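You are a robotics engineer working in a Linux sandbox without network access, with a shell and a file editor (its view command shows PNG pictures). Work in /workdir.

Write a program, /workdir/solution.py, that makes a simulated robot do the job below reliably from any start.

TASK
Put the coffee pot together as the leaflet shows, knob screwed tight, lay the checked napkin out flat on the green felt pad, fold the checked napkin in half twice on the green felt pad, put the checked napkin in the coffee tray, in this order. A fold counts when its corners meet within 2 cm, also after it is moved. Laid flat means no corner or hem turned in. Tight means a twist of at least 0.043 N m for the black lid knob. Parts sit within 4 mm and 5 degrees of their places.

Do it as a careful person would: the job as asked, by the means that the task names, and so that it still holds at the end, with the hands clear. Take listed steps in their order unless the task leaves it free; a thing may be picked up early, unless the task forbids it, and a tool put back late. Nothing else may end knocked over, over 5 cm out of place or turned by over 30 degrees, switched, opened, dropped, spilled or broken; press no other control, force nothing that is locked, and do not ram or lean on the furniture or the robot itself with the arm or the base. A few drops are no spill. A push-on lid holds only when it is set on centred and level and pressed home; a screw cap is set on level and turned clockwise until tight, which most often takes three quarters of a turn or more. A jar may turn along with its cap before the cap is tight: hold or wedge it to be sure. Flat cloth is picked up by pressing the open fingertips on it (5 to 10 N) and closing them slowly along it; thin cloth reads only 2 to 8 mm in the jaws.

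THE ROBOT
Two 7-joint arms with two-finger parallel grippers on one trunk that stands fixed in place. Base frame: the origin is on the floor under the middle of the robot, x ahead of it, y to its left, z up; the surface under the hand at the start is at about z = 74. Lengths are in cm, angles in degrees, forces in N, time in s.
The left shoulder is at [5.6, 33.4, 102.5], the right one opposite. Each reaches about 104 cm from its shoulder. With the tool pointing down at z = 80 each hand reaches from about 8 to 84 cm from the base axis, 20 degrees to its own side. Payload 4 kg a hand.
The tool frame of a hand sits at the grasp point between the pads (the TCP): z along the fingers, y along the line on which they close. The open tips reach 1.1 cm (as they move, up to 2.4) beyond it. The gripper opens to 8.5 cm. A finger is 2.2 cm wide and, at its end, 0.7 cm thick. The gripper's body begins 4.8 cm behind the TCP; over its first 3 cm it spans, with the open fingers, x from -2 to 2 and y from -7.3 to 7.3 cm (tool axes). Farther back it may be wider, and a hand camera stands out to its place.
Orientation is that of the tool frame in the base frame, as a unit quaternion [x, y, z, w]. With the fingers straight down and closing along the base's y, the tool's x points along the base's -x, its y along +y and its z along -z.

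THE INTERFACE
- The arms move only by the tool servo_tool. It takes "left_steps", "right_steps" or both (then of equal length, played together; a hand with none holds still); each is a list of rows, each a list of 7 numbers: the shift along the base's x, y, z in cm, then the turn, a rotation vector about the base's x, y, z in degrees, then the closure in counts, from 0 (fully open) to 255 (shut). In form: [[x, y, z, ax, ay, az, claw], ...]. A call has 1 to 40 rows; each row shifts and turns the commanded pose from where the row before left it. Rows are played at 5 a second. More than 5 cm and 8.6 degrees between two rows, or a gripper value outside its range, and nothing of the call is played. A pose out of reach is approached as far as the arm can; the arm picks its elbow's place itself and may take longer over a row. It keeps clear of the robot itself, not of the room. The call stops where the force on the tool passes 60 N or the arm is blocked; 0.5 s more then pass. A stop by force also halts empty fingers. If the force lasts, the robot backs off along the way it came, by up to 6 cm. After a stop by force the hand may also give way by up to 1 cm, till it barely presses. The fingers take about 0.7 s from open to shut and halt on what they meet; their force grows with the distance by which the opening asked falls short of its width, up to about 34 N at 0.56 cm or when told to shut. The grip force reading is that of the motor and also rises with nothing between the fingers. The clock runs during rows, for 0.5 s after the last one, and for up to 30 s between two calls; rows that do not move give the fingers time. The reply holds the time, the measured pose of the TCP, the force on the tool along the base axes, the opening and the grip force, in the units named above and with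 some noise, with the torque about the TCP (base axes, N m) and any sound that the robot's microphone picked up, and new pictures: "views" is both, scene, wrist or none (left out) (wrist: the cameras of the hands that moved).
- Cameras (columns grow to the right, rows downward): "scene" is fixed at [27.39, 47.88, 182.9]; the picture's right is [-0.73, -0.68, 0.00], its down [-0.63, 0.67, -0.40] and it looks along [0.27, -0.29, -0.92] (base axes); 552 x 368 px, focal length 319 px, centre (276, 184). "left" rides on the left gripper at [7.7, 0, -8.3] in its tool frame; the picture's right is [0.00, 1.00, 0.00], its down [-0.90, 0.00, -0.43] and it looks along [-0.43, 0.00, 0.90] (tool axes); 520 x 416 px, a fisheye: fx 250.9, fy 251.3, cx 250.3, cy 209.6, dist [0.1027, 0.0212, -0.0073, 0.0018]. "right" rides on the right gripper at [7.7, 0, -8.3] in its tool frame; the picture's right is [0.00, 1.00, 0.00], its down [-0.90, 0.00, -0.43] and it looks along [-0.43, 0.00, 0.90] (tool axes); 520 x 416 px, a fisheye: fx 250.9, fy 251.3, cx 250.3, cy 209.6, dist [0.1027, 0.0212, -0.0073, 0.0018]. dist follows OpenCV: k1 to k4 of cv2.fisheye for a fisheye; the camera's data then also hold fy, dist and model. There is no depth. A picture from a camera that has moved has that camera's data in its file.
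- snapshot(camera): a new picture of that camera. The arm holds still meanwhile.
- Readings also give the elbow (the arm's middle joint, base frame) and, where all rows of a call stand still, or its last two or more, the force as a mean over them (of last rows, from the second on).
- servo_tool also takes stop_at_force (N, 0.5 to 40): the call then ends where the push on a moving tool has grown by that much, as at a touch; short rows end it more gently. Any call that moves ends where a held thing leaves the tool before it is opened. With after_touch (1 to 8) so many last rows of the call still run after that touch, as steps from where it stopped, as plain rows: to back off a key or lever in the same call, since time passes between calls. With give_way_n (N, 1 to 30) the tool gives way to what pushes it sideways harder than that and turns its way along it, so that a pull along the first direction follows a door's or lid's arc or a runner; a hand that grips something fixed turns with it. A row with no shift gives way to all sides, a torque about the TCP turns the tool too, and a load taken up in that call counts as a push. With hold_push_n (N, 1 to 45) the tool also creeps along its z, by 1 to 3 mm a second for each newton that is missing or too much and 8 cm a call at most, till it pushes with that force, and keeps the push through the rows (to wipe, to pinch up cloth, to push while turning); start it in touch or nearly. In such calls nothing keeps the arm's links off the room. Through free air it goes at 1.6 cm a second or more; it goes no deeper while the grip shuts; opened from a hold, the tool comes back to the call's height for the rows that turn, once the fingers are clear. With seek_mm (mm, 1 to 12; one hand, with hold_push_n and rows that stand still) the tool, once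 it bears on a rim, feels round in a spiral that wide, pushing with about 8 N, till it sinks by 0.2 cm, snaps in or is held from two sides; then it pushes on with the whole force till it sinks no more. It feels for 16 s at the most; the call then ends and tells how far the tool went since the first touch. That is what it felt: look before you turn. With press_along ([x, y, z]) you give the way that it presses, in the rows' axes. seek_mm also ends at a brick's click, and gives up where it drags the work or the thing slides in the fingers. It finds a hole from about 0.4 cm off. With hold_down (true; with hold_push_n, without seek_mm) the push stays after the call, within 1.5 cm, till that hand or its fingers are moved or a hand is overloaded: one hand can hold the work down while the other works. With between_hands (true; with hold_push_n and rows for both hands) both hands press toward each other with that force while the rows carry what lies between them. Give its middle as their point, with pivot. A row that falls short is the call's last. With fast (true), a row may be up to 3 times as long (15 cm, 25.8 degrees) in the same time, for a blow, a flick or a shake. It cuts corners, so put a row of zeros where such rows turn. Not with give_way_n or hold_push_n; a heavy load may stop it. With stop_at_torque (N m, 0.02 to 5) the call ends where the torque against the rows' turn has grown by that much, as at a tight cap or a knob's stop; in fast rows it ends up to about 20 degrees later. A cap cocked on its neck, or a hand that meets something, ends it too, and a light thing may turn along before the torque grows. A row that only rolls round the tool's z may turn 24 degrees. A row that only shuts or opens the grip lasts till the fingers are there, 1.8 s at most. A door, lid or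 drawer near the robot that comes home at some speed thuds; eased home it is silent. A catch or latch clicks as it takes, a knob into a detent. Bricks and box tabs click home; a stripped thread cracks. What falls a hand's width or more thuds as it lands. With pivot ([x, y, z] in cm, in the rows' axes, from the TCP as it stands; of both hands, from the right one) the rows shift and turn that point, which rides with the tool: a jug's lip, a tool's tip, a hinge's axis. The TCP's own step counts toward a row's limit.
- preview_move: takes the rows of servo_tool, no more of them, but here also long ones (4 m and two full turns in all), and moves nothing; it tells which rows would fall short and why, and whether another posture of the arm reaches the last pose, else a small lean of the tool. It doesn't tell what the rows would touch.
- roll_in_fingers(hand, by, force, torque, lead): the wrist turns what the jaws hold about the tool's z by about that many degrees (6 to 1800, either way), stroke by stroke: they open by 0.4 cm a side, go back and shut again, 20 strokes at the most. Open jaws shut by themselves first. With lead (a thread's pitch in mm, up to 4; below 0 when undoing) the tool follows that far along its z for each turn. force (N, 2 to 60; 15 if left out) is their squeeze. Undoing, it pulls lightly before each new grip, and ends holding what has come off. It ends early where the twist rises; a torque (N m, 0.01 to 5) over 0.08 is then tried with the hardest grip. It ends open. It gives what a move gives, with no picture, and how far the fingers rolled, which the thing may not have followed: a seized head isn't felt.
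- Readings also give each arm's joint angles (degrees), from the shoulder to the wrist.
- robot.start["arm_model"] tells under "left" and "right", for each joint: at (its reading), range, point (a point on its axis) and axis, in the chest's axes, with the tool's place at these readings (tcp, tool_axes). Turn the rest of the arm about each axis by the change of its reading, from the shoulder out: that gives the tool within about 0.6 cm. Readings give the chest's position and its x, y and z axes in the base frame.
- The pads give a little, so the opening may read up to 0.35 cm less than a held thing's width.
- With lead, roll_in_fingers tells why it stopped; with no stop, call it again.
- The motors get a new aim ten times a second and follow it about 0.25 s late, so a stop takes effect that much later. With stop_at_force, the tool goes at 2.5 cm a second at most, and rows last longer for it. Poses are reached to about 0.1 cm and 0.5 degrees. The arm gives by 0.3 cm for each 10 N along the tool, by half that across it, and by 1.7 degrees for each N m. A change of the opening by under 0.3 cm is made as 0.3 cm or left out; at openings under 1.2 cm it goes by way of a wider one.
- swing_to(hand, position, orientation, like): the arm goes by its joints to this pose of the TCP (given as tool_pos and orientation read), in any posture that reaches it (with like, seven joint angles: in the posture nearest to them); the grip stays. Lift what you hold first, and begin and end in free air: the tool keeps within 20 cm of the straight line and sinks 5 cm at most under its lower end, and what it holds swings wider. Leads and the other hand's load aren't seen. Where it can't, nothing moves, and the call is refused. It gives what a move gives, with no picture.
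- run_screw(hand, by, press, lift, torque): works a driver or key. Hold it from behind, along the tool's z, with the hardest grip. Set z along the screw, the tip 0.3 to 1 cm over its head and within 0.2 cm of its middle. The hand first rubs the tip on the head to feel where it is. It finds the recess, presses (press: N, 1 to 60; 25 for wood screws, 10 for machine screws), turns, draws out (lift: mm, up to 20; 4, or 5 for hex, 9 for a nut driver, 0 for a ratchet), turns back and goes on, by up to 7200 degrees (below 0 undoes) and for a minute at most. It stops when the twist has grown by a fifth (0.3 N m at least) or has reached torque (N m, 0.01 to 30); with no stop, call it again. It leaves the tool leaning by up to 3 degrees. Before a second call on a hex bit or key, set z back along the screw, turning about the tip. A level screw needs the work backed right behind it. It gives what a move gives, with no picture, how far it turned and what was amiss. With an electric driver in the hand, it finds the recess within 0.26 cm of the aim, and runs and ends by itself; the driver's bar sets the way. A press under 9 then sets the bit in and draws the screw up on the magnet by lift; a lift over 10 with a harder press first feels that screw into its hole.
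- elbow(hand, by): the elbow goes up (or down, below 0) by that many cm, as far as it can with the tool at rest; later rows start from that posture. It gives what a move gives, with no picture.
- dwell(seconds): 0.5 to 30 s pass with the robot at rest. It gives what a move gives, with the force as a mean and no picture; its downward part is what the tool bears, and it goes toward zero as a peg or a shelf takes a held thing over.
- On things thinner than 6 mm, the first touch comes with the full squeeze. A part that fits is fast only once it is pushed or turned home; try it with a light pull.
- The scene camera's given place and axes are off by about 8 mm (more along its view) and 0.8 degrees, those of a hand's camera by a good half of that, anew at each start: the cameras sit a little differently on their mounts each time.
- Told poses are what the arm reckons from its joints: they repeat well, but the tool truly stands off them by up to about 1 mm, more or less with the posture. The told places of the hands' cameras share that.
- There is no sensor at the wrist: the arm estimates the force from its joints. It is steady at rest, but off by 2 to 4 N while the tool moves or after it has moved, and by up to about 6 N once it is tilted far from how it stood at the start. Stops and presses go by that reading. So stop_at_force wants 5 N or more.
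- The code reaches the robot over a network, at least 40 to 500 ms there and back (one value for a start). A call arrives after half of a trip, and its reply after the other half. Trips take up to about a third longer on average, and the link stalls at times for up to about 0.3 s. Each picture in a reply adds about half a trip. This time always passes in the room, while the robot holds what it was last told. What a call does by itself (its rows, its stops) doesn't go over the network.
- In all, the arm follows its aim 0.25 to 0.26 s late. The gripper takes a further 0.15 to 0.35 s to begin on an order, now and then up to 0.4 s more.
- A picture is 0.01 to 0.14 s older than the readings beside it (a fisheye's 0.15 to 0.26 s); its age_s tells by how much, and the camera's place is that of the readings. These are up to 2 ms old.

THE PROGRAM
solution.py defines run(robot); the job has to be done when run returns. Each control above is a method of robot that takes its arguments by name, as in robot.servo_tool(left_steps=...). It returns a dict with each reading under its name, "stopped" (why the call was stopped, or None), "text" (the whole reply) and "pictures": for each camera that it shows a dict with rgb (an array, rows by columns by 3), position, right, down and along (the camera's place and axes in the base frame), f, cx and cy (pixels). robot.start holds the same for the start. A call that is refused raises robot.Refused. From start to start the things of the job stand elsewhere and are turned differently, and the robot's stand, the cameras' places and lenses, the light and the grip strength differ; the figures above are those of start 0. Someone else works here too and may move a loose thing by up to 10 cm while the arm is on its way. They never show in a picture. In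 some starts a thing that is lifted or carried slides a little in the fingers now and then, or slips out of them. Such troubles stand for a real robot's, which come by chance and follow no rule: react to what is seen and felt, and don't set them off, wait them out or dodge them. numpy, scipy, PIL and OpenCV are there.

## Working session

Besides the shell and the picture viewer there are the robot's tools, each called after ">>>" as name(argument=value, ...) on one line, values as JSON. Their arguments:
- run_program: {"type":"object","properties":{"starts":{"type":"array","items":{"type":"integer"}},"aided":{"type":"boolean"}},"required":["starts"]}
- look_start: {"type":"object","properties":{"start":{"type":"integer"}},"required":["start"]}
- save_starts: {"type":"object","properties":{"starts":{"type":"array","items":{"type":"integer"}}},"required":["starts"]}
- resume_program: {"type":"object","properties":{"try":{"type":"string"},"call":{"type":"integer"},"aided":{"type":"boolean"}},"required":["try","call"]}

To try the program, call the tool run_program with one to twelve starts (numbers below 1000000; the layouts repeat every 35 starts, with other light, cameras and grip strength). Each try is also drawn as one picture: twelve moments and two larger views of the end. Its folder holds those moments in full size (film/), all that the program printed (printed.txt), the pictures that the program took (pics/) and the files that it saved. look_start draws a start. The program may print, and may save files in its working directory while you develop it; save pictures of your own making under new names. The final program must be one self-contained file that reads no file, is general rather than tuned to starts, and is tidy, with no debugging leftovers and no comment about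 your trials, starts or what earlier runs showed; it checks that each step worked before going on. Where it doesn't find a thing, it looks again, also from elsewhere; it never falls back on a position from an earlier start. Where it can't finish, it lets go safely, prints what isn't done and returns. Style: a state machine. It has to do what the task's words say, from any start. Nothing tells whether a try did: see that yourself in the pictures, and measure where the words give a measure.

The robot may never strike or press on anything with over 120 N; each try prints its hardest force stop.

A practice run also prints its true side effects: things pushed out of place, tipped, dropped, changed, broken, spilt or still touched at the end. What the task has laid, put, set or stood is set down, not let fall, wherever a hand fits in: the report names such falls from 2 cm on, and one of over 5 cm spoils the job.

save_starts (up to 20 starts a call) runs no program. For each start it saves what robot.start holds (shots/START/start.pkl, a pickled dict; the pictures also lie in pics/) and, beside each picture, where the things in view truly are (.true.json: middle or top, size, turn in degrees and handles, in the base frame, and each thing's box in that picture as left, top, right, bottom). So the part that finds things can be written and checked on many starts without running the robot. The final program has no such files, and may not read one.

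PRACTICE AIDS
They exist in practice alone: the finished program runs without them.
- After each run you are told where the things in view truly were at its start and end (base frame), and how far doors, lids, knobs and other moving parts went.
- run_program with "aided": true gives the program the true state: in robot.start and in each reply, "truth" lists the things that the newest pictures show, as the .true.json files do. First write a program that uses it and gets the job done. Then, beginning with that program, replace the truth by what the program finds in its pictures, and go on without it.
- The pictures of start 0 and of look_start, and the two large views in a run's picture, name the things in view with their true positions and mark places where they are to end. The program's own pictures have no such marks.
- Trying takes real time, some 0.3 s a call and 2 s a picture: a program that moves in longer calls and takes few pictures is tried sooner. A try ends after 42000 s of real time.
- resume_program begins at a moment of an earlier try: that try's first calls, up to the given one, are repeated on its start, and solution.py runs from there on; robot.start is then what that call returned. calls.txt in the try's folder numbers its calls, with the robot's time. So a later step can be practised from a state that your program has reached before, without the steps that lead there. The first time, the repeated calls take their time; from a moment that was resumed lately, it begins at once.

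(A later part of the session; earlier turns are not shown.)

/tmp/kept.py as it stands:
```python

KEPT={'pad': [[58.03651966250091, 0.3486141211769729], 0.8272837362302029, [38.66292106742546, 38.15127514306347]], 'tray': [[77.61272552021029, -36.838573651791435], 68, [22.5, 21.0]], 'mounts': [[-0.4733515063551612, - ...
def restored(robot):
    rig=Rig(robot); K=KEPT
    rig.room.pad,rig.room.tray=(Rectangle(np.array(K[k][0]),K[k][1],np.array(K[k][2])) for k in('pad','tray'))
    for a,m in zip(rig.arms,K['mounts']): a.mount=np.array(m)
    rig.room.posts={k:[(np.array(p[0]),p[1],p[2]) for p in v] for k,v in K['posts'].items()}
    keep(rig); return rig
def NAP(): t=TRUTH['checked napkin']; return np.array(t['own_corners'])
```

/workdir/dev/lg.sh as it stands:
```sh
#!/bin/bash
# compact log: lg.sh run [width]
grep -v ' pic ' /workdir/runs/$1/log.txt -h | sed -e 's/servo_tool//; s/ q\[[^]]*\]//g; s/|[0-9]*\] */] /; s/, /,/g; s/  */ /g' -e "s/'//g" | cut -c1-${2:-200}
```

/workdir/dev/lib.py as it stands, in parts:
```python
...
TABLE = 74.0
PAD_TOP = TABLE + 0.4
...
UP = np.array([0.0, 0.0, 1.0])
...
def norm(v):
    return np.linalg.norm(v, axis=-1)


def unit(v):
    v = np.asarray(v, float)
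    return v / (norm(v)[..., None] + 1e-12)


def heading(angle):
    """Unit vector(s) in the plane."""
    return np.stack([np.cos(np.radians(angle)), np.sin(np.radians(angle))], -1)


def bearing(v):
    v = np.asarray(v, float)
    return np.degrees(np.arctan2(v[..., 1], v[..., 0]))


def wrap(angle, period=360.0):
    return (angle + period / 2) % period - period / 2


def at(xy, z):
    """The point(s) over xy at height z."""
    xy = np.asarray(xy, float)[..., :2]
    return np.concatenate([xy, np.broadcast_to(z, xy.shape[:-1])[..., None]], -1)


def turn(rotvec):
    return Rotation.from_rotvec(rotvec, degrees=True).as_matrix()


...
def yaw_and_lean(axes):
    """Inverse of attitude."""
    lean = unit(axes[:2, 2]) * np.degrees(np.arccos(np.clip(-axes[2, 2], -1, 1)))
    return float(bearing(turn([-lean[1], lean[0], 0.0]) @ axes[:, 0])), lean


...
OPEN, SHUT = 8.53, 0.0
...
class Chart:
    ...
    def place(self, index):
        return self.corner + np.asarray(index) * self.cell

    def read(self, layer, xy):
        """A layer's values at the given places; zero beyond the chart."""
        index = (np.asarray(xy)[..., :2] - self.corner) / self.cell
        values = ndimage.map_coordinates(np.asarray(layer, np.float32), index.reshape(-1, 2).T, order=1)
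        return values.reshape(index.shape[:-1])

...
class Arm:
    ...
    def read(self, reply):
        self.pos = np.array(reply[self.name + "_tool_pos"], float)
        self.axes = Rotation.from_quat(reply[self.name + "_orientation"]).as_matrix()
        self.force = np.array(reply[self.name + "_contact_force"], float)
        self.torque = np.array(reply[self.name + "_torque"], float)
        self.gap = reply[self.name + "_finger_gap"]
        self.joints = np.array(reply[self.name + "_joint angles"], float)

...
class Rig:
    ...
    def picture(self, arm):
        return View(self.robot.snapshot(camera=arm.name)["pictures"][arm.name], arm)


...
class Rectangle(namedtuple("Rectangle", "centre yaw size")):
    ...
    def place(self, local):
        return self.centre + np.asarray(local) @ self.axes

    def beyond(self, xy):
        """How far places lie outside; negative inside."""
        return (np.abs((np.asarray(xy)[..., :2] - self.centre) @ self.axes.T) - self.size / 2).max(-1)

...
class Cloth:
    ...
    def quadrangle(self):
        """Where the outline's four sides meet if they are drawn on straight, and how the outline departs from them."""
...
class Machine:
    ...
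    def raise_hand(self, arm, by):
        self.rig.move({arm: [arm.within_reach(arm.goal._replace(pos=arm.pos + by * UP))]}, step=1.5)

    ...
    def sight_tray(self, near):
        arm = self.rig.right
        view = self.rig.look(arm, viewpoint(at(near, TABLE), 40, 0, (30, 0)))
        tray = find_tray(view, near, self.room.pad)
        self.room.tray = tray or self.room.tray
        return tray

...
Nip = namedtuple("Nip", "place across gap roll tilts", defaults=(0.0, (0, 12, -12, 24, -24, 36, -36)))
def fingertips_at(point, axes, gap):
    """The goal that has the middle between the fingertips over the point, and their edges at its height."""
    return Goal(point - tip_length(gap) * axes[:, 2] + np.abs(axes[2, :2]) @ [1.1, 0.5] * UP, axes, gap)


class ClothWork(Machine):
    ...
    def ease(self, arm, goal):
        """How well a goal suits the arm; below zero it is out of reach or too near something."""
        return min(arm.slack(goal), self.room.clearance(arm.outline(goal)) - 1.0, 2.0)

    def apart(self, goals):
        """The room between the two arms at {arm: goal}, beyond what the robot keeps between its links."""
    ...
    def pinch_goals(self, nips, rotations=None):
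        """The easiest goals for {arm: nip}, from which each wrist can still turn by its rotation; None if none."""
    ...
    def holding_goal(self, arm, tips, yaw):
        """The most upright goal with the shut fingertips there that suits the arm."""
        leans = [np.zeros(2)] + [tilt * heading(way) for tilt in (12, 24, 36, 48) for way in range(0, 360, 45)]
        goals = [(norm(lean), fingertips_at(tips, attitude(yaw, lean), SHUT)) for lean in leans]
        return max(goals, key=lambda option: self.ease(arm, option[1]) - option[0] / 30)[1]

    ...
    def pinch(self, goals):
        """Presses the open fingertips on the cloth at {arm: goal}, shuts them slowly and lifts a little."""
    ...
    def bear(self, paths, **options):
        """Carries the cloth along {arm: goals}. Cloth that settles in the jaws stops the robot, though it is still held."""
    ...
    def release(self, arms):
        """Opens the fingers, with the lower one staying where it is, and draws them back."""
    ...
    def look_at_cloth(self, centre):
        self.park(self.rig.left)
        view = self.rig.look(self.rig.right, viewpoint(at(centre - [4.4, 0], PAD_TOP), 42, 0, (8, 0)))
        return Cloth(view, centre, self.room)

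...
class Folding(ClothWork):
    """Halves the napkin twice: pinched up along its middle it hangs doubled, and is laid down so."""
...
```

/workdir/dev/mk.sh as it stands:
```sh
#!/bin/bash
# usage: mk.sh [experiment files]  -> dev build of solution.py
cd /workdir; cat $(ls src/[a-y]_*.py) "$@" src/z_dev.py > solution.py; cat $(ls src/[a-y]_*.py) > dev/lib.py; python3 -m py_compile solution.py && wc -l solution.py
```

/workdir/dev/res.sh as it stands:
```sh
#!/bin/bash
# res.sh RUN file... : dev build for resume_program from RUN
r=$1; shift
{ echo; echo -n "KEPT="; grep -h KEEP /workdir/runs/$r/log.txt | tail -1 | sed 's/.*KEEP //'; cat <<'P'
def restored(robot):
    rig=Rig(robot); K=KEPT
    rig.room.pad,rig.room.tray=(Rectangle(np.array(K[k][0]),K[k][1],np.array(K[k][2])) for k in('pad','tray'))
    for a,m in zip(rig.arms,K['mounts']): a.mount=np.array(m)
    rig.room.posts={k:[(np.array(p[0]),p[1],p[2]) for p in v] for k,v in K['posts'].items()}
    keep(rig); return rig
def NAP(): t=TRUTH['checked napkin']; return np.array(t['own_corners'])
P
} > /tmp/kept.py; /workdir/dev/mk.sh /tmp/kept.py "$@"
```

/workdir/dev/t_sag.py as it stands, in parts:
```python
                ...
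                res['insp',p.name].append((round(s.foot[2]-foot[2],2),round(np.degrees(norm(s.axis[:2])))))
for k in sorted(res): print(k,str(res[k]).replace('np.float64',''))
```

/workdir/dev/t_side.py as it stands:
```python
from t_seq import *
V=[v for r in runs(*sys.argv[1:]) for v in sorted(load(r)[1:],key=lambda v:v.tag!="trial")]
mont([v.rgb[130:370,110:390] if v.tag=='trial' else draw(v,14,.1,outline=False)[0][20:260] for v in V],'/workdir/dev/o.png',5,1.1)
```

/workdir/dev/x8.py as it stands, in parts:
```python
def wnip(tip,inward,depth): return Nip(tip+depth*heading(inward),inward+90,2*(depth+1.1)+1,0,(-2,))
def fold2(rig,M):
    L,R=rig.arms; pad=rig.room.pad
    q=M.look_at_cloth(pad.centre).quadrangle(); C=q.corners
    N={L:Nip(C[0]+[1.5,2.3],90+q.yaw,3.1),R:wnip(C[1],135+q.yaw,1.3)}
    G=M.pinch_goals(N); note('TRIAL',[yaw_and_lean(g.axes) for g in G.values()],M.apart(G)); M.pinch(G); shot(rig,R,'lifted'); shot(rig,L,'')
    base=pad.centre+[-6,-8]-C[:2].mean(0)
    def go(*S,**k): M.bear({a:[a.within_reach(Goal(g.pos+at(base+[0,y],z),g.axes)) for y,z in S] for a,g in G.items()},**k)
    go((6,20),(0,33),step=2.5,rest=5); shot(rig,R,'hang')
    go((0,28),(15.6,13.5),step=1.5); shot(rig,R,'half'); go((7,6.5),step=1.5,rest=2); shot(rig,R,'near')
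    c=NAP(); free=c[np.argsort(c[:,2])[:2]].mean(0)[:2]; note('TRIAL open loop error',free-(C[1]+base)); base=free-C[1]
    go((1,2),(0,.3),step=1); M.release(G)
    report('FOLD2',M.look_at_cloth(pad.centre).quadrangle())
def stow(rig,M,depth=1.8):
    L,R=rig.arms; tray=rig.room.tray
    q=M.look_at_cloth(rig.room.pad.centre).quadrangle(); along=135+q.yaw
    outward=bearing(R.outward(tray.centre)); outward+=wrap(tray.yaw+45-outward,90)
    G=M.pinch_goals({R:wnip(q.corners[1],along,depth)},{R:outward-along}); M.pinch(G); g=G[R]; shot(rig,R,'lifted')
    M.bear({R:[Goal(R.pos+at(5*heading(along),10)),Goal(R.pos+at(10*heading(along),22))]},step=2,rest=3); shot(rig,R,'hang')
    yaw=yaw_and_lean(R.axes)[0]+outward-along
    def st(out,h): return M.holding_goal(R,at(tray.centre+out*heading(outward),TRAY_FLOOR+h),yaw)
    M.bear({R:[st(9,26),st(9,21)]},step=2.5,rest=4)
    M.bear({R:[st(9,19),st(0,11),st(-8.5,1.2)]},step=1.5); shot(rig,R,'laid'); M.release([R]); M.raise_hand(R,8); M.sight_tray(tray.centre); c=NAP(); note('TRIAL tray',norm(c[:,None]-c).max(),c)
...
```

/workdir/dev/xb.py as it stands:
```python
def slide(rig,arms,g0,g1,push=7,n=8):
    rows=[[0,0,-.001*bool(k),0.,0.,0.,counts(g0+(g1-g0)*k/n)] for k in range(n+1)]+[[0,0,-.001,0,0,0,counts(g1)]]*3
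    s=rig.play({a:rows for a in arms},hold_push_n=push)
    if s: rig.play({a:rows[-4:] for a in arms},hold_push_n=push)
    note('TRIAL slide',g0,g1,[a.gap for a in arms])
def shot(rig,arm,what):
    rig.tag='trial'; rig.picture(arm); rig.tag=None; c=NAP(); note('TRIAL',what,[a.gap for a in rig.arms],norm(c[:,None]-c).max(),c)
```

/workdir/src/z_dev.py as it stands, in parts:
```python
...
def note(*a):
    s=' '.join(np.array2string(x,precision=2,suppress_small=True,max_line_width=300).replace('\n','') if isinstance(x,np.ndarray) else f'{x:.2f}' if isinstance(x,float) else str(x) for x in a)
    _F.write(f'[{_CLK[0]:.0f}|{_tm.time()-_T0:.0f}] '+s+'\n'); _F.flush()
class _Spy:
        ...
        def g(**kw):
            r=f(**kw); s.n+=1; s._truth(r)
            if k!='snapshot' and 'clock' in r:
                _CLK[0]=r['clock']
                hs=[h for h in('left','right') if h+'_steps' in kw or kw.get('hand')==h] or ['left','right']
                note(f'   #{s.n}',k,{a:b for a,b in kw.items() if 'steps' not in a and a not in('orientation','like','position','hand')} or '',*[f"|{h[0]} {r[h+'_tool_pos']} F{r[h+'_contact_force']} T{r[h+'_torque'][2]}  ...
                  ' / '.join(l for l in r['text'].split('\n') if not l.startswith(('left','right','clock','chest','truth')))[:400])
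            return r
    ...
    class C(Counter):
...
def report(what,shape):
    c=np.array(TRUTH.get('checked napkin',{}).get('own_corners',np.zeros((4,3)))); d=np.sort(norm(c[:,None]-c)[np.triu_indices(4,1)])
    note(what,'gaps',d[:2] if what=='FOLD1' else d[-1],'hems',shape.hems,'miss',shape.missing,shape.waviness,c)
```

```bash
cd /workdir && dev/lg.sh 037_start3 230 | grep -E 'TRIAL|FOLD|STOP|Trouble|pinched'; cd dev; python3 t_side.py 037
```

```text
[401] TRIAL [(0.12577643138710926,array([35.99991326, 0.0790276 ])),(-44.874223568612955,array([ 1.41731465,-1.41110566]))] 1.97
[427] pinched [0.15,0.15]
[427] TRIAL lifted [0.15,0.15] 30.94 [[ 61.6 -15.2 77.8] [ 59.9 -16.1 77.5] [ 61.7 14.6 75.1] [ 61.6 14.7 75.1]]
[427] TRIAL [0.15,0.15] 30.94 [[ 61.6 -15.2 77.8] [ 59.9 -16.1 77.5] [ 61.7 14.6 75.1] [ 61.6 14.7 75.1]]
[432] TRIAL hang [0.15,0.15] 31.44 [[ 59.2 -7. 108.2] [ 44. -1.6 99.9] [ 52.7 -5. 77.5] [ 57.2 -2.2 78.6]]
[438] TRIAL half [0.15,0.15] 19.40 [[59.2 8.7 88.6] [47. 14.1 79.8] [51.5 -2.8 75. ] [55.7 -2. 74.4]]
[441] TRIAL near [0.15,0.15] 17.27 [[59.1 0. 81.8] [45.9 10.1 77.1] [51.6 -2.8 74.9] [55.7 -2. 74.4]]
[441] TRIAL open loop error [-6.4 5.49]
[455] FOLD2 gaps 20.14 hems [17.88 12.58 13.63 14.93] miss [0.09 1.27 0.83 0.29] 2.59 [[52.9 -1.9 75.6] [42.4 10.2 74.5] [49.8 -4.2 74.5] [53.8 -6.4 74.5]]
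[479] pinched [0.15]
[479] TRIAL lifted [8.48,0.15] 20.22 [[52.8 -2.1 75.7] [42.4 10.2 74.5] [49.9 -4.1 74.8] [54.1 -6. 77.6]]
[483] TRIAL hang [8.48,0.15] 28.27 [[50.1 16.4 74.5] [47.7 13.4 74.7] [60.1 -5.9 75.5] [50.6 3.4 99.6]]
[495] TRIAL laid [8.48,0.15] 29.67 [[ 93. -25.8 74.1] [ 72.9 -11.6 75.2] [ 94.9 -31.5 75.7] [ 70. -40.1 77. ]]
[503] TRIAL tray 29.62 [[ 93. -25.8 74.1] [ 72.9 -11.6 75.2] [ 95.1 -31.2 75.5] [ 69.6 -40. 75.7]]
```

View /workdir/dev/o.png

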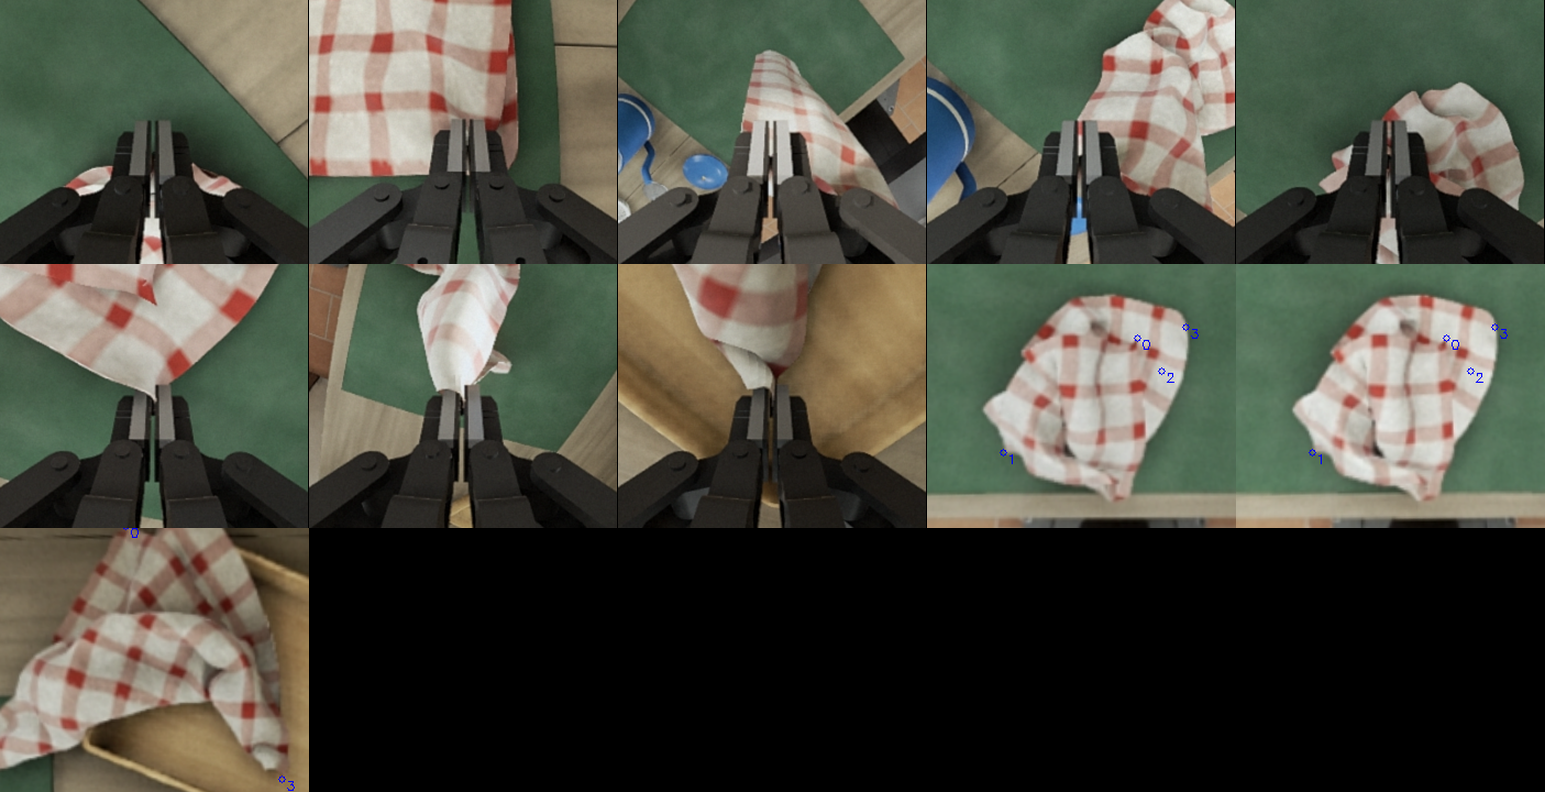

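```bash
cd /workdir && cat dev/x7.py; for r in 033 034 035; do echo $r; dev/lg.sh ${r}_start3 200 | grep -E 'TRIAL|hold_push' | head -12; done; dev/lg.sh 037_start3 200 | sed -n 4,9p
```

```text
def trial(M,arm,tip,inward,depth,push=7):
    rig=M.rig; gap=2*(depth+1.1)+1
    G=M.pinch_goals({arm:Nip(tip+depth*heading(inward),inward+90,gap,0)}); g=G[arm]; M.hover(G)
    rig.move({arm:[g._replace(pos=g.pos+UP),g._replace(pos=g.pos-.1*UP)]}); shot(rig,arm,'set')
    for a,b in((gap,3.5),(3.5,1.8),(1.8,0)): slide(rig,[arm],a,b,push,4); shot(rig,arm,'')
    rig.settle(arm,Goal(arm.pos+5*UP+at(2*heading(inward),0))); shot(rig,arm,'LIFTED')
    rig.move({arm:[Goal(g.pos+.6*UP)]},step=1); M.release([arm])
def run(robot):
    rig=restored(robot); M=Folding(rig); L,R=rig.arms
    for k,inward,depth in((1,135,1.3),(2,-135,2.3)):
        trial(M,R,M.look_at_cloth(rig.room.pad.centre).quadrangle().corners[k],inward,depth)
    M.look_at_cloth(rig.room.pad.centre); note('TRIAL END',NAP())
033
[410] #7 {hold_push_n: 7} |r [61.18,-0.08,77.04] F[-1.8,-1.3,7.6] T0.06 g1.45 
[418] #9 {hold_push_n: 7} |r [61.17,-0.1,77.02] F[-0.6,1.1,6.9] T0.1 g0.2 
[418] TRIAL 3.00 0.20
[427] #16 {hold_push_n: 7} |r [61.26,-0.21,76.97] F[0.4,-0.6,5.9] T0.11 g2.72 
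[435] #18 {hold_push_n: 7} |r [61.24,-0.2,77.01] F[-2.1,-2.7,7.8] T0.03 g0.48 
[435] TRIAL 5.60 0.48
[439] TRIAL 0.27 [[ 64.7 -12.3 75.4] [ 65.8 -10.3 74.5] [ 66.1 9.5 74.5] [ 64.6 11.7 75.4]]
[441] TRIAL 0.27 [[65.7 -7.1 75.2] [66.1 -4.8 74.9] [66.3 2.8 74.5] [65.7 5.6 75.3]]
034
[419] #6 {hold_push_n: 7} |l [46.73,-0.32,76.99] F[0.4,0.3,8.8] T-0.07 g0.12 |r [61.08,-0.11,77.01] F[-1.6,0.3,7.7] T0.15 g0.24 
[419] TRIAL slide 3.00 0 [0.12,0.24]
[422] #7 {hold_push_n: 7} |l [46.88,-0.35,76.85] F[-0.4,0.6,8.3] T0.07 g3.49 |r [61.12,-0.1,76.87] F[0.4,0.6,7.3] T0.11 g3.43 
[422] TRIAL slide 0 3.30 [3.49,3.43]
[425] TRIAL set [5.59,5.59] 31.11 [[ 62. -15.8 75.1] [ 62.3 -15.3 74.8] [ 63.5 14.5 74.5] [ 62.8 15.3 75.2]]
[430] #11 {hold_push_n: 7} |l [46.65,-0.26,76.98] F[-0.7,2.7,10.3] T-0.15 g2.6 |r [61.15,-0.23,76.99] F[0.2,-0.8,7.5] T0.19 g2.6 
[430] TRIAL slide 5.60 2.80 [2.6,2.6]
[430] TRIAL half [2.6,2.6] 27.91 [[ 63.3 -14. 75.1] [ 63.5 -13.4 74.8] [ 64.3 13.1 74.7] [ 63.9 13.9 75.1]]
[435] #13 {hold_push_n: 7} |l [46.7,-0.06,77.02] F[1.3,3.1,8.6] T-0.13 g0.2 |r [61.19,-0.17,77.03] F[-0.1,-0.1,6.7] T0.07 g0.27 
[435] TRIAL slide 2.80 0 [0.2,0.27]
[437] TRIAL lifted [0.2,0.27] 24.90 [[ 63.1 -12.6 75.3] [ 63.5 -11.6 74.6] [ 63.8 10.8 74.5] [ 62.7 12.3 75.4]]
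[441] TRIAL hang [0.2,0.27] 5.03 [[61.1 6.8 76.6] [62.3 7.2 78.1] [62.5 10.3 78.2] [60.4 11.5 76.3]]
035
[406] TRIAL set [8.52,5.8] 31.60 [[ 62.1 -16.1 75.1] [ 62.2 -16. 75.1] [ 62.3 15.4 75. ] [ 62.2 15.5 75. ]]
[411] #6 {hold_push_n: 7} |r [61.64,-15.55,76.73] F[-2.4,-2.2,6.7] T0.04 g3.37 
[411] TRIAL slide 5.80 3.50 [3.37]
[411] TRIAL [8.52,3.37] 31.50 [[ 62. -16. 75.5] [ 61.9 -15.9 75.5] [ 62.3 15.4 75. ] [ 62.2 15.5 75. ]]
[414] #8 {hold_push_n: 7} |r [61.65,-15.55,76.84] F[-2.2,-1.8,7.0] T0.11 g1.77 
[414] TRIAL slide 3.50 1.80 [1.77]
[414] TRIAL [8.52,1.77] 31.21 [[ 61.8 -15.7 75.6] [ 61.7 -15.6 75.8] [ 62.3 15.4 75. ] [ 62.2 15.5 75. ]]
[418] #10 {hold_push_n: 7} |r [61.69,-15.51,76.83] F[-2.1,-1.6,7.6] T0.18 g0.15 
[418] TRIAL slide 1.80 0 [0.15]
[418] TRIAL [8.52,0.15] 30.91 [[ 61.8 -15.5 75.5] [ 61.6 -15.3 75.6] [ 62.3 15.3 75.1] [ 62.2 15.4 75. ]]
[422] TRIAL LIFTED [8.52,0.15] 30.07 [[ 60.4 -14.1 80.5] [ 60.3 -14. 80.6] [ 62.3 15.3 75.1] [ 62.3 15.4 75. ]]
[405] #3 |r [61.7,-15.59,82.46] F[-2.1,-0.7,0.8] T0.07 g5.8 
[409] #4 |l [47.58,-13.67,83.02] F[2.2,1.6,-1.8] T-0.21 g3.08 
[411] #5 |l [47.75,-13.69,77.12] F[1.9,0.1,-1.7] T0.02 g3.08 |r [61.67,-15.59,76.51] F[-0.6,-0.6,1.6] T0.08 g5.8 
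[425] #6 {hold_push_n: 7} |l [48.18,-14.02,77.13] F[0.2,-1.2,7.7] T-0.14 g0.41 |r [61.64,-15.77,76.85] F[-3.2,-2.4,6.8] T0.05 g0.15 
[427] #7 |l [47.64,-13.29,79.36] F[0.1,-0.6,-2.8] T-0.11 g0.15 |r [61.68,-15.34,79.05] F[1.3,-0.5,-1.2] T-0.02 g0.15 
[427] pinched [0.15,0.15]
```

```bash
cd /workdir && sed -i "s/135+q.yaw,1.3)/135+q.yaw,2.6)/; s/depth=1.8/depth=2.6/; s/shot(rig,R,'hang')\$/shot(rig,R,'hang'); assert norm(NAP()[0]-NAP()[1])<4/" dev/x8.py && dev/res.sh 027_start3 dev/xb.py dev/x8.py
```

```text
1675 solution.py
```

>>> resume_program(try="027_start3", call=133, aided=true)

```text
start 3: the program ran to its end; ended at 424 s after 7 calls; force stops 0; side effects: checked napkin is still touched; picture: runs/038_start3/film.png
truly, at the start (base frame, cm): blue enamel pot middle [65.5, 25.6, 80.0], turned 5.0 degrees; filter chamber middle [74.2, 49.6, 78.0], turned -169.0 degrees; coffee tamper middle [51.0, 38.2, 76.7], turned -113.0 degrees; water sieve middle [55.7, 50.9, 74.9], turned -74.0 degrees; enamel lid middle [47.4, 23.9, 75.5], turned 102.0 degrees; black lid knob middle [43.2, 39.4, 75.1], turned 148.0 degrees; checked napkin middle [47.8, -29.4, 75.9], its own corners [[45.2, -19.9, 74.1], [38.5, -26.3, 74.2], [52.6, -30.5, 77.5], [50.9, -24.6, 74.7]], 19% lying open; green felt pad top [58.0, 0.3, 74.4], turned -90.0 degrees; coffee tray top [77.7, -37.0, 74.5], turned -113.0 degrees; coffee tray middle [77.7, -37.0, 75.5], turned -113.0 degrees
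truly, at the end (base frame, cm): blue enamel pot middle [65.5, 25.6, 80.0], turned 5.0 degrees; filter chamber middle [74.2, 49.6, 78.0], turned -169.0 degrees; coffee tamper middle [51.0, 38.2, 76.7], turned -113.0 degrees; water sieve middle [55.7, 50.9, 74.9], turned -74.0 degrees; enamel lid middle [47.4, 23.9, 75.5], turned 102.0 degrees; black lid knob middle [43.2, 39.4, 75.1], turned 148.0 degrees; checked napkin middle [54.5, -1.2, 74.9], its own corners [[60.5, -14.3, 78.1], [60.6, -14.3, 78.9], [62.1, 13.9, 75.1], [62.0, 14.0, 75.1]], 48% lying open; green felt pad top [58.0, 0.3, 74.4], turned -90.0 degrees; coffee tray top [77.7, -37.0, 74.5], turned -113.0 degrees; coffee tray middle [77.7, -37.0, 75.5], turned -113.0 degrees; leaflet middle [90.1, 15.5, 87.3], turned -85.0 degrees
1614, in run
    fold2(rig,M); stow(rig,M)
    ~~~~~^^^^^^^
  File "solution.py", line 1594, in fold2
    G=M.
```

```bash
cd /workdir && dev/lg.sh 038_start3 230 | grep -E 'TRIAL|FOLD|STOP|Trouble|pinched'; cd dev; python3 t_side.py 038
```

```text
[401] TRIAL [(0.12577643138710926,array([35.99991326, 0.0790276 ])),(-44.874223568612955,array([ 1.41731465,-1.41110566]))] 0.95
[424] pinched [0.0,0.24]
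 G=M.pinch_goals(N); note(TRIAL,[yaw_and_lean(g.axes) for g in G.values()],M.apart(G)); M.pinch(G); shot(rig,R,lifted); shot(rig,L,)
 raise Trouble("the fingers do not hold the cloth")
<run_path>.Trouble: the fingers do not hold the cloth
 G=M.pinch_goals(N); note(TRIAL,[yaw_and_lean(g.axes) for g in G.values()],M.apart(G)); M.pinch(G); shot(rig,R,lifted); shot(rig,L,)
 raise Trouble("the fingers do not hold the cloth")
<run_path>.Trouble: the fingers do not hold the clothTraceback (most recent call last):
  File "/workdir/dev/t_side.py", line 3, in <module>
    mont([v.rgb[130:370,110:390] if v.tag=='trial' else draw(v,14,.1,outline=False)[0][20:260] for v in V],'/workdir/dev/o.png',5,1.1)
    ~~~~^^^^^^^^^^^^^^^^^^^^^^^^^^^^^^^^^^^^^^^^^^^^^^^^^^^^^^^^^^^^^^^^^^^^^^^^^^^^^^^^^^^^^^^^^^^^^^^^^^^^^^^^^^^^^^^^^^^^^^^^^^^^^^
  File "/workdir/dev/mont.py", line 7, in mont
    w=max(i.width for i in ims);h=max(i.height for i in ims)
ValueError: max() iterable argument is empty
```

View /workdir/dev/o.png

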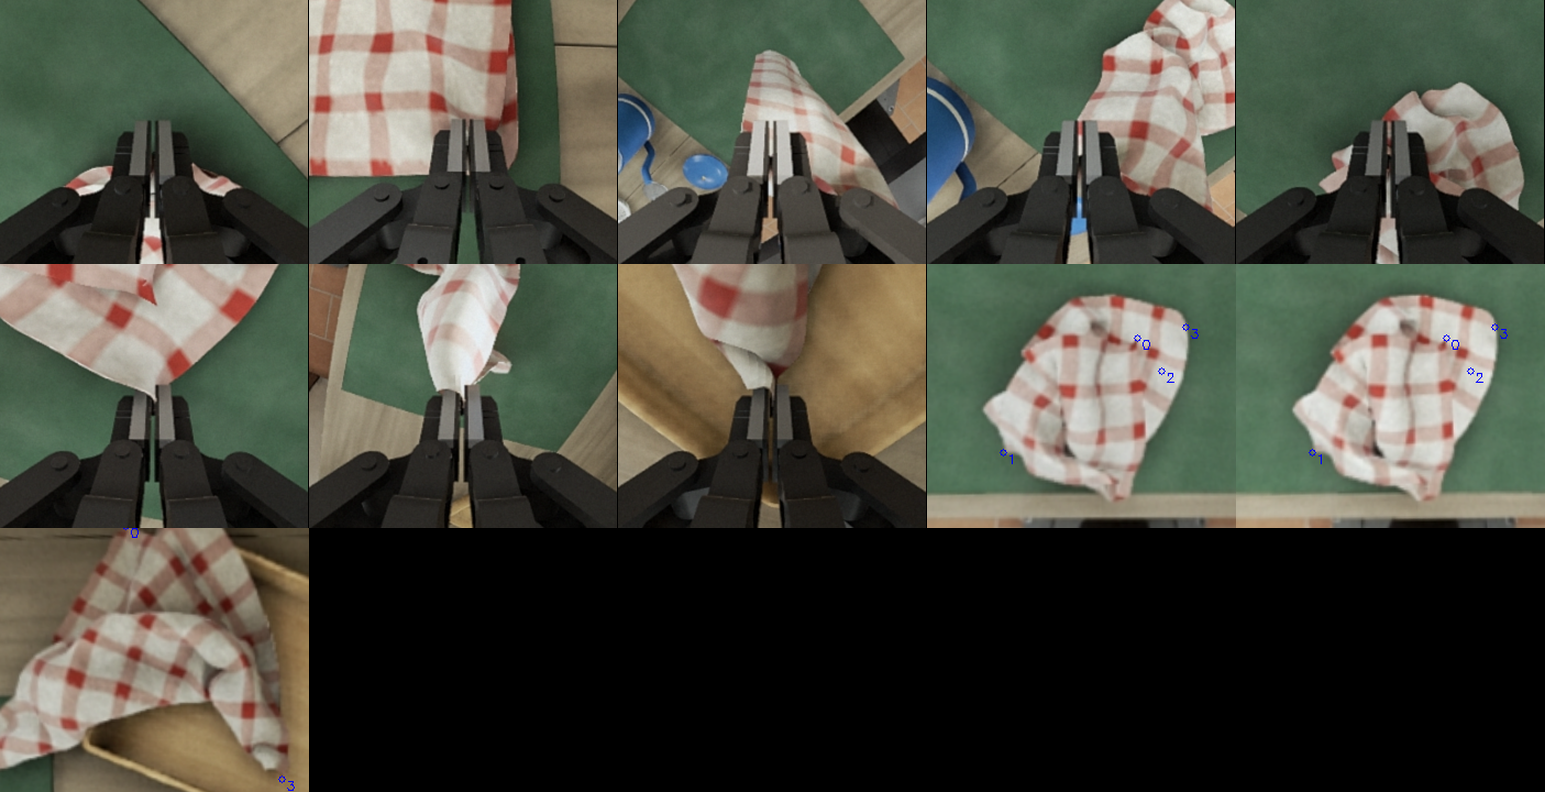

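```bash
cd /workdir && sed -i "s/C\[0\]+\[1.5,2.3\],90+q.yaw,3.1/C[0]+[2.0,2.8],90+q.yaw,4.2/" dev/x8.py && dev/res.sh 027_start3 dev/xb.py dev/x8.py
```

```text
1675 solution.py
```

>>> resume_program(try="027_start3", call=133, aided=true)

```text
start 3: the program ran to its end; ended at 446 s after 18 calls; force stops 0; side effects: checked napkin is still touched; picture: runs/039_start3/film.png
truly, at the start (base frame, cm): blue enamel pot middle [65.5, 25.6, 80.0], turned 5.0 degrees; filter chamber middle [74.2, 49.6, 78.0], turned -169.0 degrees; coffee tamper middle [51.0, 38.2, 76.7], turned -113.0 degrees; water sieve middle [55.7, 50.9, 74.9], turned -74.0 degrees; enamel lid middle [47.4, 23.9, 75.5], turned 102.0 degrees; black lid knob middle [43.2, 39.4, 75.1], turned 148.0 degrees; checked napkin middle [47.8, -29.4, 75.9], its own corners [[45.2, -19.9, 74.1], [38.5, -26.3, 74.2], [52.6, -30.5, 77.5], [50.9, -24.6, 74.7]], 19% lying open; green felt pad top [58.0, 0.3, 74.4], turned -90.0 degrees; coffee tray top [77.7, -37.0, 74.5], turned -113.0 degrees; coffee tray middle [77.7, -37.0, 75.5], turned -113.0 degrees
truly, at the end (base frame, cm): blue enamel pot middle [65.5, 25.6, 80.0], turned 5.0 degrees; filter chamber middle [74.2, 49.6, 78.0], turned -169.0 degrees; coffee tamper middle [51.0, 38.2, 76.7], turned -113.0 degrees; water sieve middle [55.7, 50.9, 74.9], turned -74.0 degrees; enamel lid middle [47.4, 23.9, 75.5], turned 102.0 degrees; black lid knob middle [43.2, 39.4, 75.1], turned 148.0 degrees; checked napkin middle [49.4, 2.7, 75.1], its own corners [[54.6, -0.4, 76.7], [54.6, -0.4, 77.8], [57.4, -3.2, 74.5], [56.2, -5.3, 74.5]], 26% lying open; green felt pad top [58.0, 0.3, 74.4], turned -90.0 degrees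; coffee tray top [77.7, -37.0, 74.5], turned -113.0 degrees; leaflet middle [90.1, 15.5, 87.3], turned -85.0 degrees; coffee tray middle [77.7, -37.0, 75.5], turned -113.0 degrees
^^^^^
  File "solution.py", line 1614, in run
    fold2(rig,M); stow(rig,M)
    ~~~~~^^^^^^^
  File "solution.
```

```bash
cd /workdir && dev/lg.sh 039_start3 230 | grep -E '\] (TRIAL|FOLD|pinched)|STOP'; cd dev; python3 t_side.py 039
```

```text
[401] TRIAL [(0.12577643138710926,array([35.99991326, 0.0790276 ])),(-44.874223568612955,array([ 1.41731465,-1.41110566]))] 0.64
[427] pinched [0.27,0.15]
[427] TRIAL lifted [0.27,0.15] 28.00 [[ 60.6 -14.5 78. ] [ 60.7 -14.4 79. ] [ 62.1 13.2 75.1] [ 62. 13.3 75.1]]
[427] TRIAL [0.27,0.15] 28.00 [[ 60.6 -14.5 78. ] [ 60.7 -14.4 79. ] [ 62.1 13.2 75.1] [ 62. 13.3 75.1]]
[433] TRIAL hang [0.27,0.15] 30.87 [[ 58.2 -6.1 108.5] [ 58.2 -6.1 109.5] [ 56. -2.5 79.4] [ 55. -2.6 79. ]]
[438] TRIAL half [0.27,0.15] 20.50 [[58.3 9.5 88.9] [58.3 9.6 89.9] [57.1 -1.9 74.5] [55.3 -3.6 74.5]]
[441] TRIAL near [0.27,0.15] 10.06 [[58.2 1. 82. ] [58.2 1. 83. ] [57.2 -1.9 74.5] [55.4 -3.6 74.5]]
[441] TRIAL open loop error [-3.75 5.14]
```

View /workdir/dev/o.png

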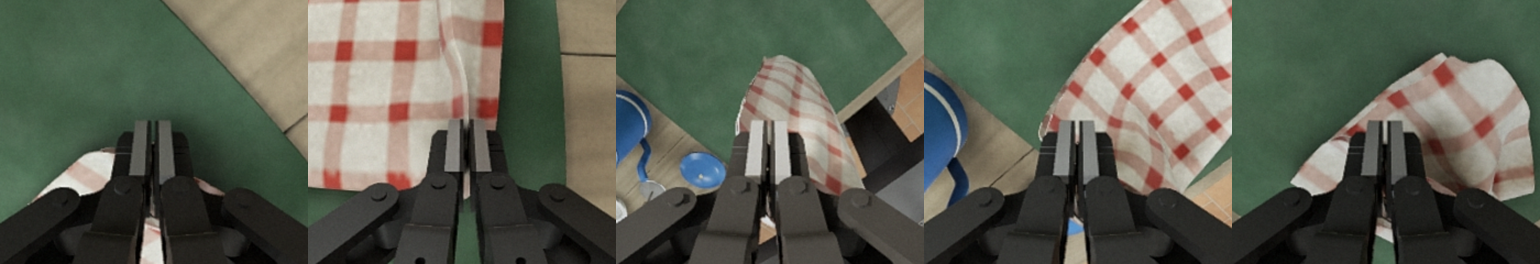

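```bash
cd /workdir && dev/lg.sh 039_start3 330 | grep -E '#1[678] |Trouble:' | head -5
```

```text
[444] #16 |l [41.94,0.57,77.37] F[-0.1,1.6,1.6] T0.03 g0.27 |r [54.6,-0.45,77.01] F[-2.2,3.4,14.3] T0.18 g0.15 
[445] #17 |l [41.97,0.56,77.36] F[0.4,0.8,0.9] T-0.13 g0.27 |r [54.66,-0.53,76.97] F[-5.2,6.4,28.0] T0.19 g0.15 
[446] #18 |l [42.04,0.53,77.35] F[-0.1,1.1,2.3] T-0.17 g0.27 |r [54.69,-0.54,76.97] F[-6.6,7.8,41.8] T0.28 g0.15 
<run_path>.Trouble: the move fell short
<run_path>.Trouble: the move fell short
```

```bash
cd /workdir && python3 - <<'E'
s=open('dev/x8.py').read()
i=s.index("    base=pad.centre"); j=s.index("    report('FOLD2'")
s=s[:i]+'''    def st(y,z,rot,dx=0): return {a:fingertips_at(at(N[a].place+[(a is L)*1.5,y],PAD_TOP+z),turn(UP*rot*(a is R))@g.axes,SHUT) for a,g in G.items()}
    def go(*S,**k): S=[st(*s) for s in S]; note('TRIAL',[(round(M.apart(s),1),round(M.ease(R,s[R]),1)) for s in S]); M.bear({a:[s[a] for s in S] for a in G},**k)
    go((-9,2,0),step=1.5); shot(rig,R,'dragged'); c=NAP(); free=c[np.argsort(-c[:,1])[:2]].mean(0)[:2]
    end=free[1]-1.6-N[R].place[1]
    go((end-27,3,0),(end-14,12,45),step=1.5); shot(rig,R,'half'); go((end-2,3,90),(end,.5,90),step=1.5,rest=2); shot(rig,R,'down'); M.release(G)
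'''+s[j:]
s=s.replace("along=135+q.yaw","along=225+q.yaw").replace("wnip(q.corners[1],along","wnip(q.corners[2],along").replace("{R:outward-along}","{R:wrap(outward-along)}").replace("+outward-along","+wrap(outward-along)").replace("; assert norm(NAP()[0]-NAP()[1])<4","")
open('dev/x9.py','w').write(s)
E
dev/res.sh 027_start3 dev/xb.py dev/x9.py
```

```text
1674 solution.py
```

>>> resume_program(try="027_start3", call=133, aided=true)

```text
start 3: the program ran to its end; ended at 499 s after 36 calls; force stops 0; side effects: none; picture: runs/040_start3/film.png
truly, at the start (base frame, cm): blue enamel pot middle [65.5, 25.6, 80.0], turned 5.0 degrees; filter chamber middle [74.2, 49.6, 78.0], turned -169.0 degrees; coffee tamper middle [51.0, 38.2, 76.7], turned -113.0 degrees; water sieve middle [55.7, 50.9, 74.9], turned -74.0 degrees; enamel lid middle [47.4, 23.9, 75.5], turned 102.0 degrees; black lid knob middle [43.2, 39.4, 75.1], turned 148.0 degrees; checked napkin middle [47.8, -29.4, 75.9], its own corners [[45.2, -19.9, 74.1], [38.5, -26.3, 74.2], [52.6, -30.5, 77.5], [50.9, -24.6, 74.7]], 19% lying open; green felt pad top [58.0, 0.3, 74.4], turned -90.0 degrees; coffee tray top [77.7, -37.0, 74.5], turned -113.0 degrees; coffee tray middle [77.7, -37.0, 75.5], turned -113.0 degrees
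truly, at the end (base frame, cm): blue enamel pot middle [65.5, 25.6, 80.0], turned 5.0 degrees; filter chamber middle [74.2, 49.6, 78.0], turned -169.0 degrees; coffee tamper middle [51.0, 38.2, 76.7], turned -113.0 degrees; water sieve middle [55.7, 50.9, 74.9], turned -74.0 degrees; enamel lid middle [47.4, 23.9, 75.5], turned 102.0 degrees; black lid knob middle [43.2, 39.4, 75.1], turned 148.0 degrees; checked napkin middle [75.5, -37.8, 76.1], its own corners [[69.6, -37.8, 77.5], [70.3, -37.3, 78.7], [67.9, -41.3, 75.2], [68.7, -39.8, 75.3]], 17% lying open; green felt pad top [58.0, 0.3, 74.4], turned -90.0 degrees; coffee tray top [77.7, -37.0, 74.5], turned -113.0 degrees; coffee tray middle [77.7, -37.0, 75.5], turned -113.0 degrees
```

```bash
cd /workdir && dev/lg.sh 040_start3 230 | grep -E '\] (TRIAL|FOLD|pinched)|STOP|^<run|Error' | sed 's/np.float64//g'; cd dev; python3 t_side.py 040
```

```text
[401] TRIAL [(0.12577643138710926,array([35.99991326, 0.0790276 ])),(-44.874223568612955,array([ 1.41731465,-1.41110566]))] 0.64
[422] pinched [0.15,0.27]
[422] TRIAL lifted [0.15,0.27] 29.45 [[ 60.4 -14.4 77.3] [ 61.4 -15.3 76.8] [ 61.5 14. 75.1] [ 61.4 14.1 75.1]]
[422] TRIAL [0.15,0.27] 29.45 [[ 60.4 -14.4 77.3] [ 61.4 -15.3 76.8] [ 61.5 14. 75.1] [ 61.4 14.1 75.1]]
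[422] TRIAL [((-0.1),2.0)]
[425] TRIAL dragged [0.15,0.27] 29.29 [[ 60.4 -23.2 77.9] [ 61.4 -24.1 77.4] [ 61.3 4.9 75.1] [ 61.1 5.1 75.1]]
[425] TRIAL [((-0.1),2.0),((1.6),2.0)]
[429] TRIAL half [0.15,0.24] 20.05 [[ 60.3 -10.6 87.9] [ 61.4 -10.5 87.3] [ 61.3 4.7 75.1] [ 61.2 4.8 75.1]]
[429] TRIAL [((-0.3),2.0),((-0.3),2.0)]
[433] TRIAL down [0.2,0.27] 2.60 [[60.5 3.2 76.4] [61. 3.9 75.9] [61.4 4.9 74.8] [61.3 5. 74.7]]
[448] FOLD2 gaps 4.95 hems [16.66 12.89 16.12 13.98] miss [0.42 0.48 0.11 1.07] 0.49 [[60.7 1.3 76.5] [60.6 1.4 77.5] [61.1 5.2 74.6] [61.1 5.3 74.5]]
[470] pinched [0.44]
[470] TRIAL lifted [8.48,0.44] 4.37 [[59. 1.7 78.2] [59.6 1.2 78.2] [61. 4.9 76.8] [60.5 4.6 75.6]]
[475] TRIAL hang [8.48,0.44] 4.76 [[ 52.2 -5.9 100.1] [ 52.6 -6.6 100.1] [ 54.4 -2.5 98.7] [ 53.8 -2.8 97.5]]
[487] TRIAL laid [8.48,0.41] 5.12 [[ 70.6 -37.5 78.5] [ 71.3 -37.7 78.5] [ 67.8 -40.8 77.2] [ 68.7 -40.1 74.8]]
[498] TRIAL tray 5.83 [[ 69.6 -37.8 77.5] [ 70.3 -37.3 78.7] [ 67.9 -41.3 75.2] [ 68.7 -39.8 75.3]]
```

View /workdir/dev/o.png

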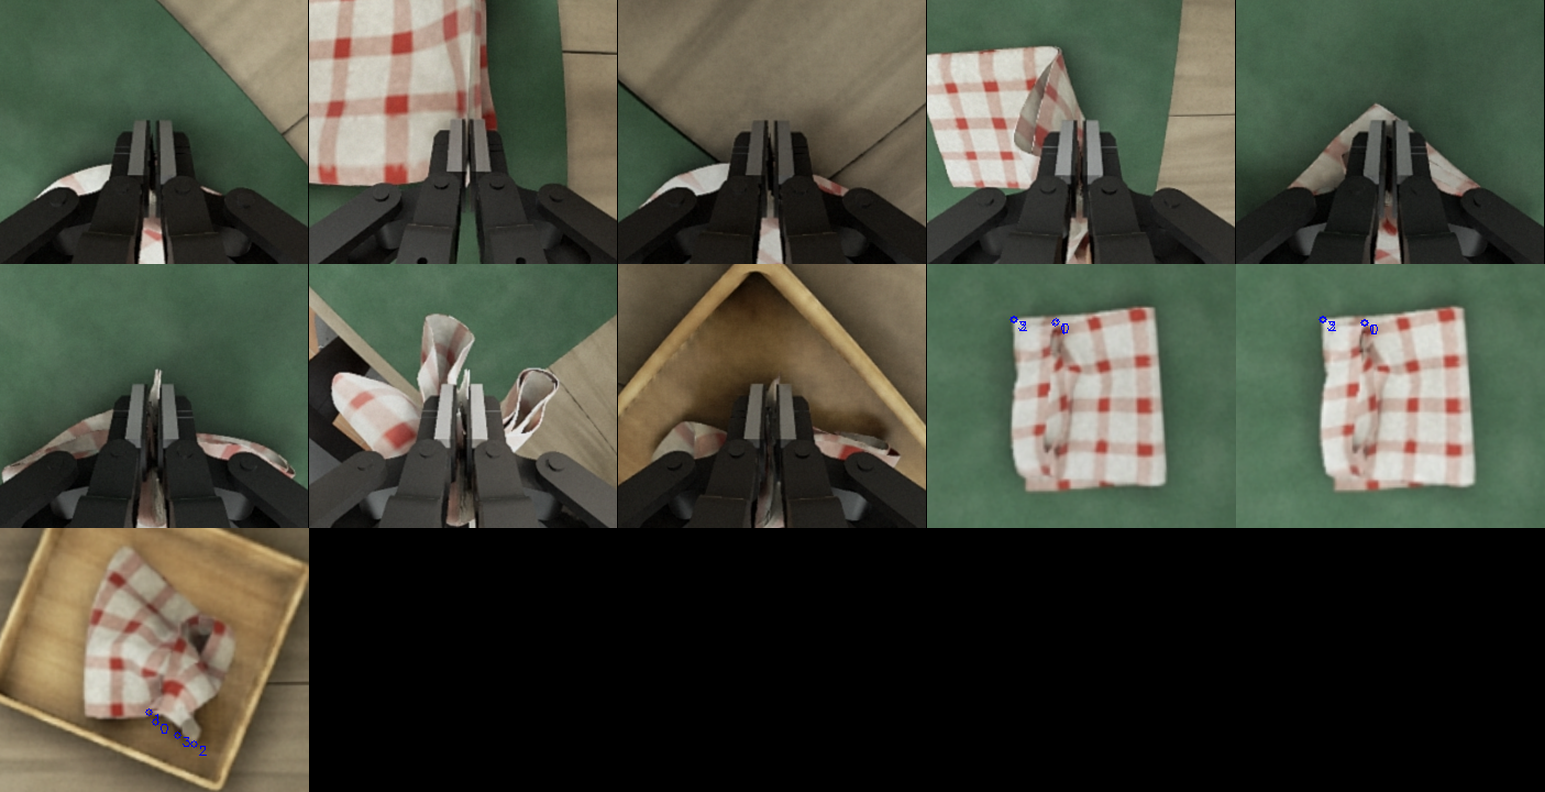

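```bash
cd /workdir && cat > dev/x9.py <<'E'
def wnip(tip,inward,depth,tilts=(-2,)): return Nip(tip+depth*heading(inward),inward+90,2*(depth+1.1)+1,0,tilts)
def fold2(rig,M):
    L,R=rig.arms; pad=rig.room.pad
    q=M.look_at_cloth(pad.centre).quadrangle(); C=q.corners
    N={L:Nip(C[0]+[2.0,2.2],90+q.yaw,3.6),R:wnip(C[1],135+q.yaw,2.6)}
    G=M.pinch_goals(N); M.pinch(G)
    def st(y,z,rot,lean=0): return {a:fingertips_at(at(N[a].place+[(a is L)*1.5,y],PAD_TOP+z),turn([-lean,0,0])@turn(UP*rot*(a is R))@g.axes,SHUT) for a,g in G.items()}
    def go(*S,**k): S=[st(*s) for s in S]; M.bear({a:[s[a] for s in S] for a in G},**k)
    go((-14,2,0),step=1.5); rig.picture(R); c=NAP(); free=c[np.argsort(-c[:,1])[:2]].mean(0)[:2]
    end=free[1]-3.2-N[R].place[1]
    go((end-25,3,0),(end-13,12,45,15),step=1.5); go((end-2,3,70,45),(end,.6,70,45),step=1.5,rest=2); shot(rig,R,'down'); shot(rig,L,''); M.release(G)
    report('FOLD2',M.look_at_cloth(pad.centre).quadrangle())
def stow(rig,M,depth=1.8):
    L,R=rig.arms; tray=rig.room.tray
    q=M.look_at_cloth(rig.room.pad.centre).quadrangle(); tip=q.corners[0]; out=-135+q.yaw
    final=bearing(tray.centre-tip); final+=wrap(tray.yaw+45-final,90)
    G=M.pinch_goals({R:wnip(tip,out+180,depth)},{R:wrap(final-out)}); M.pinch(G); g=G[R]; yaw=yaw_and_lean(g.axes)[0]-out
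    P=np.array([R.pos[:2],R.pos[:2]+12*heading(out),tray.centre-35*heading(final),tray.centre+9.5*heading(final)]); t=np.linspace(0,1,30)[1:,None]
    B=(1-t)**3*P[0]+3*t*(1-t)**2*P[1]+3*t*t*(1-t)*P[2]+t**3*P[3]; tail=q.centre; path=[]
    for p in B:
        tail=p-9*unit(p-tail); z=np.interp(tray.beyond(p),[3,10],[5,2.5])
        path.append(M.holding_goal(R,at(p,TABLE+z),yaw+bearing(p-tail)))
    note('TRIAL',out,final,yaw,P)
    for part in(path[:15],path[15:24],path[24:]): M.bear({R:part},step=1.5); shot(rig,R,'tow')
    M.bear({R:[path[-1]._replace(pos=path[-1].pos-3.8*UP)]},step=1); M.release([R]); M.raise_hand(R,8); M.sight_tray(tray.centre); c=NAP(); note('TRIAL tray',norm(c[:,None]-c).max(),c)
def run(robot):
    rig=restored(robot); M=Folding(rig)
    fold2(rig,M); stow(rig,M)
E
dev/res.sh 027_start3 dev/xb.py dev/x9.py; cat > dev/tr.sh <<'E'
#!/bin/bash
cd /workdir; for r in $(ls -d runs/$1*); do dev/lg.sh ${r#runs/} 230 | grep -E '\] (TRIAL|FOLD|TRAY|pinched|PRINT)|STOP|^<run|Error' | sed 's/np.float64//g'; done; cd dev; python3 t_side.py $1
E
chmod +x dev/tr.sh
```

```text
1677 solution.py
```

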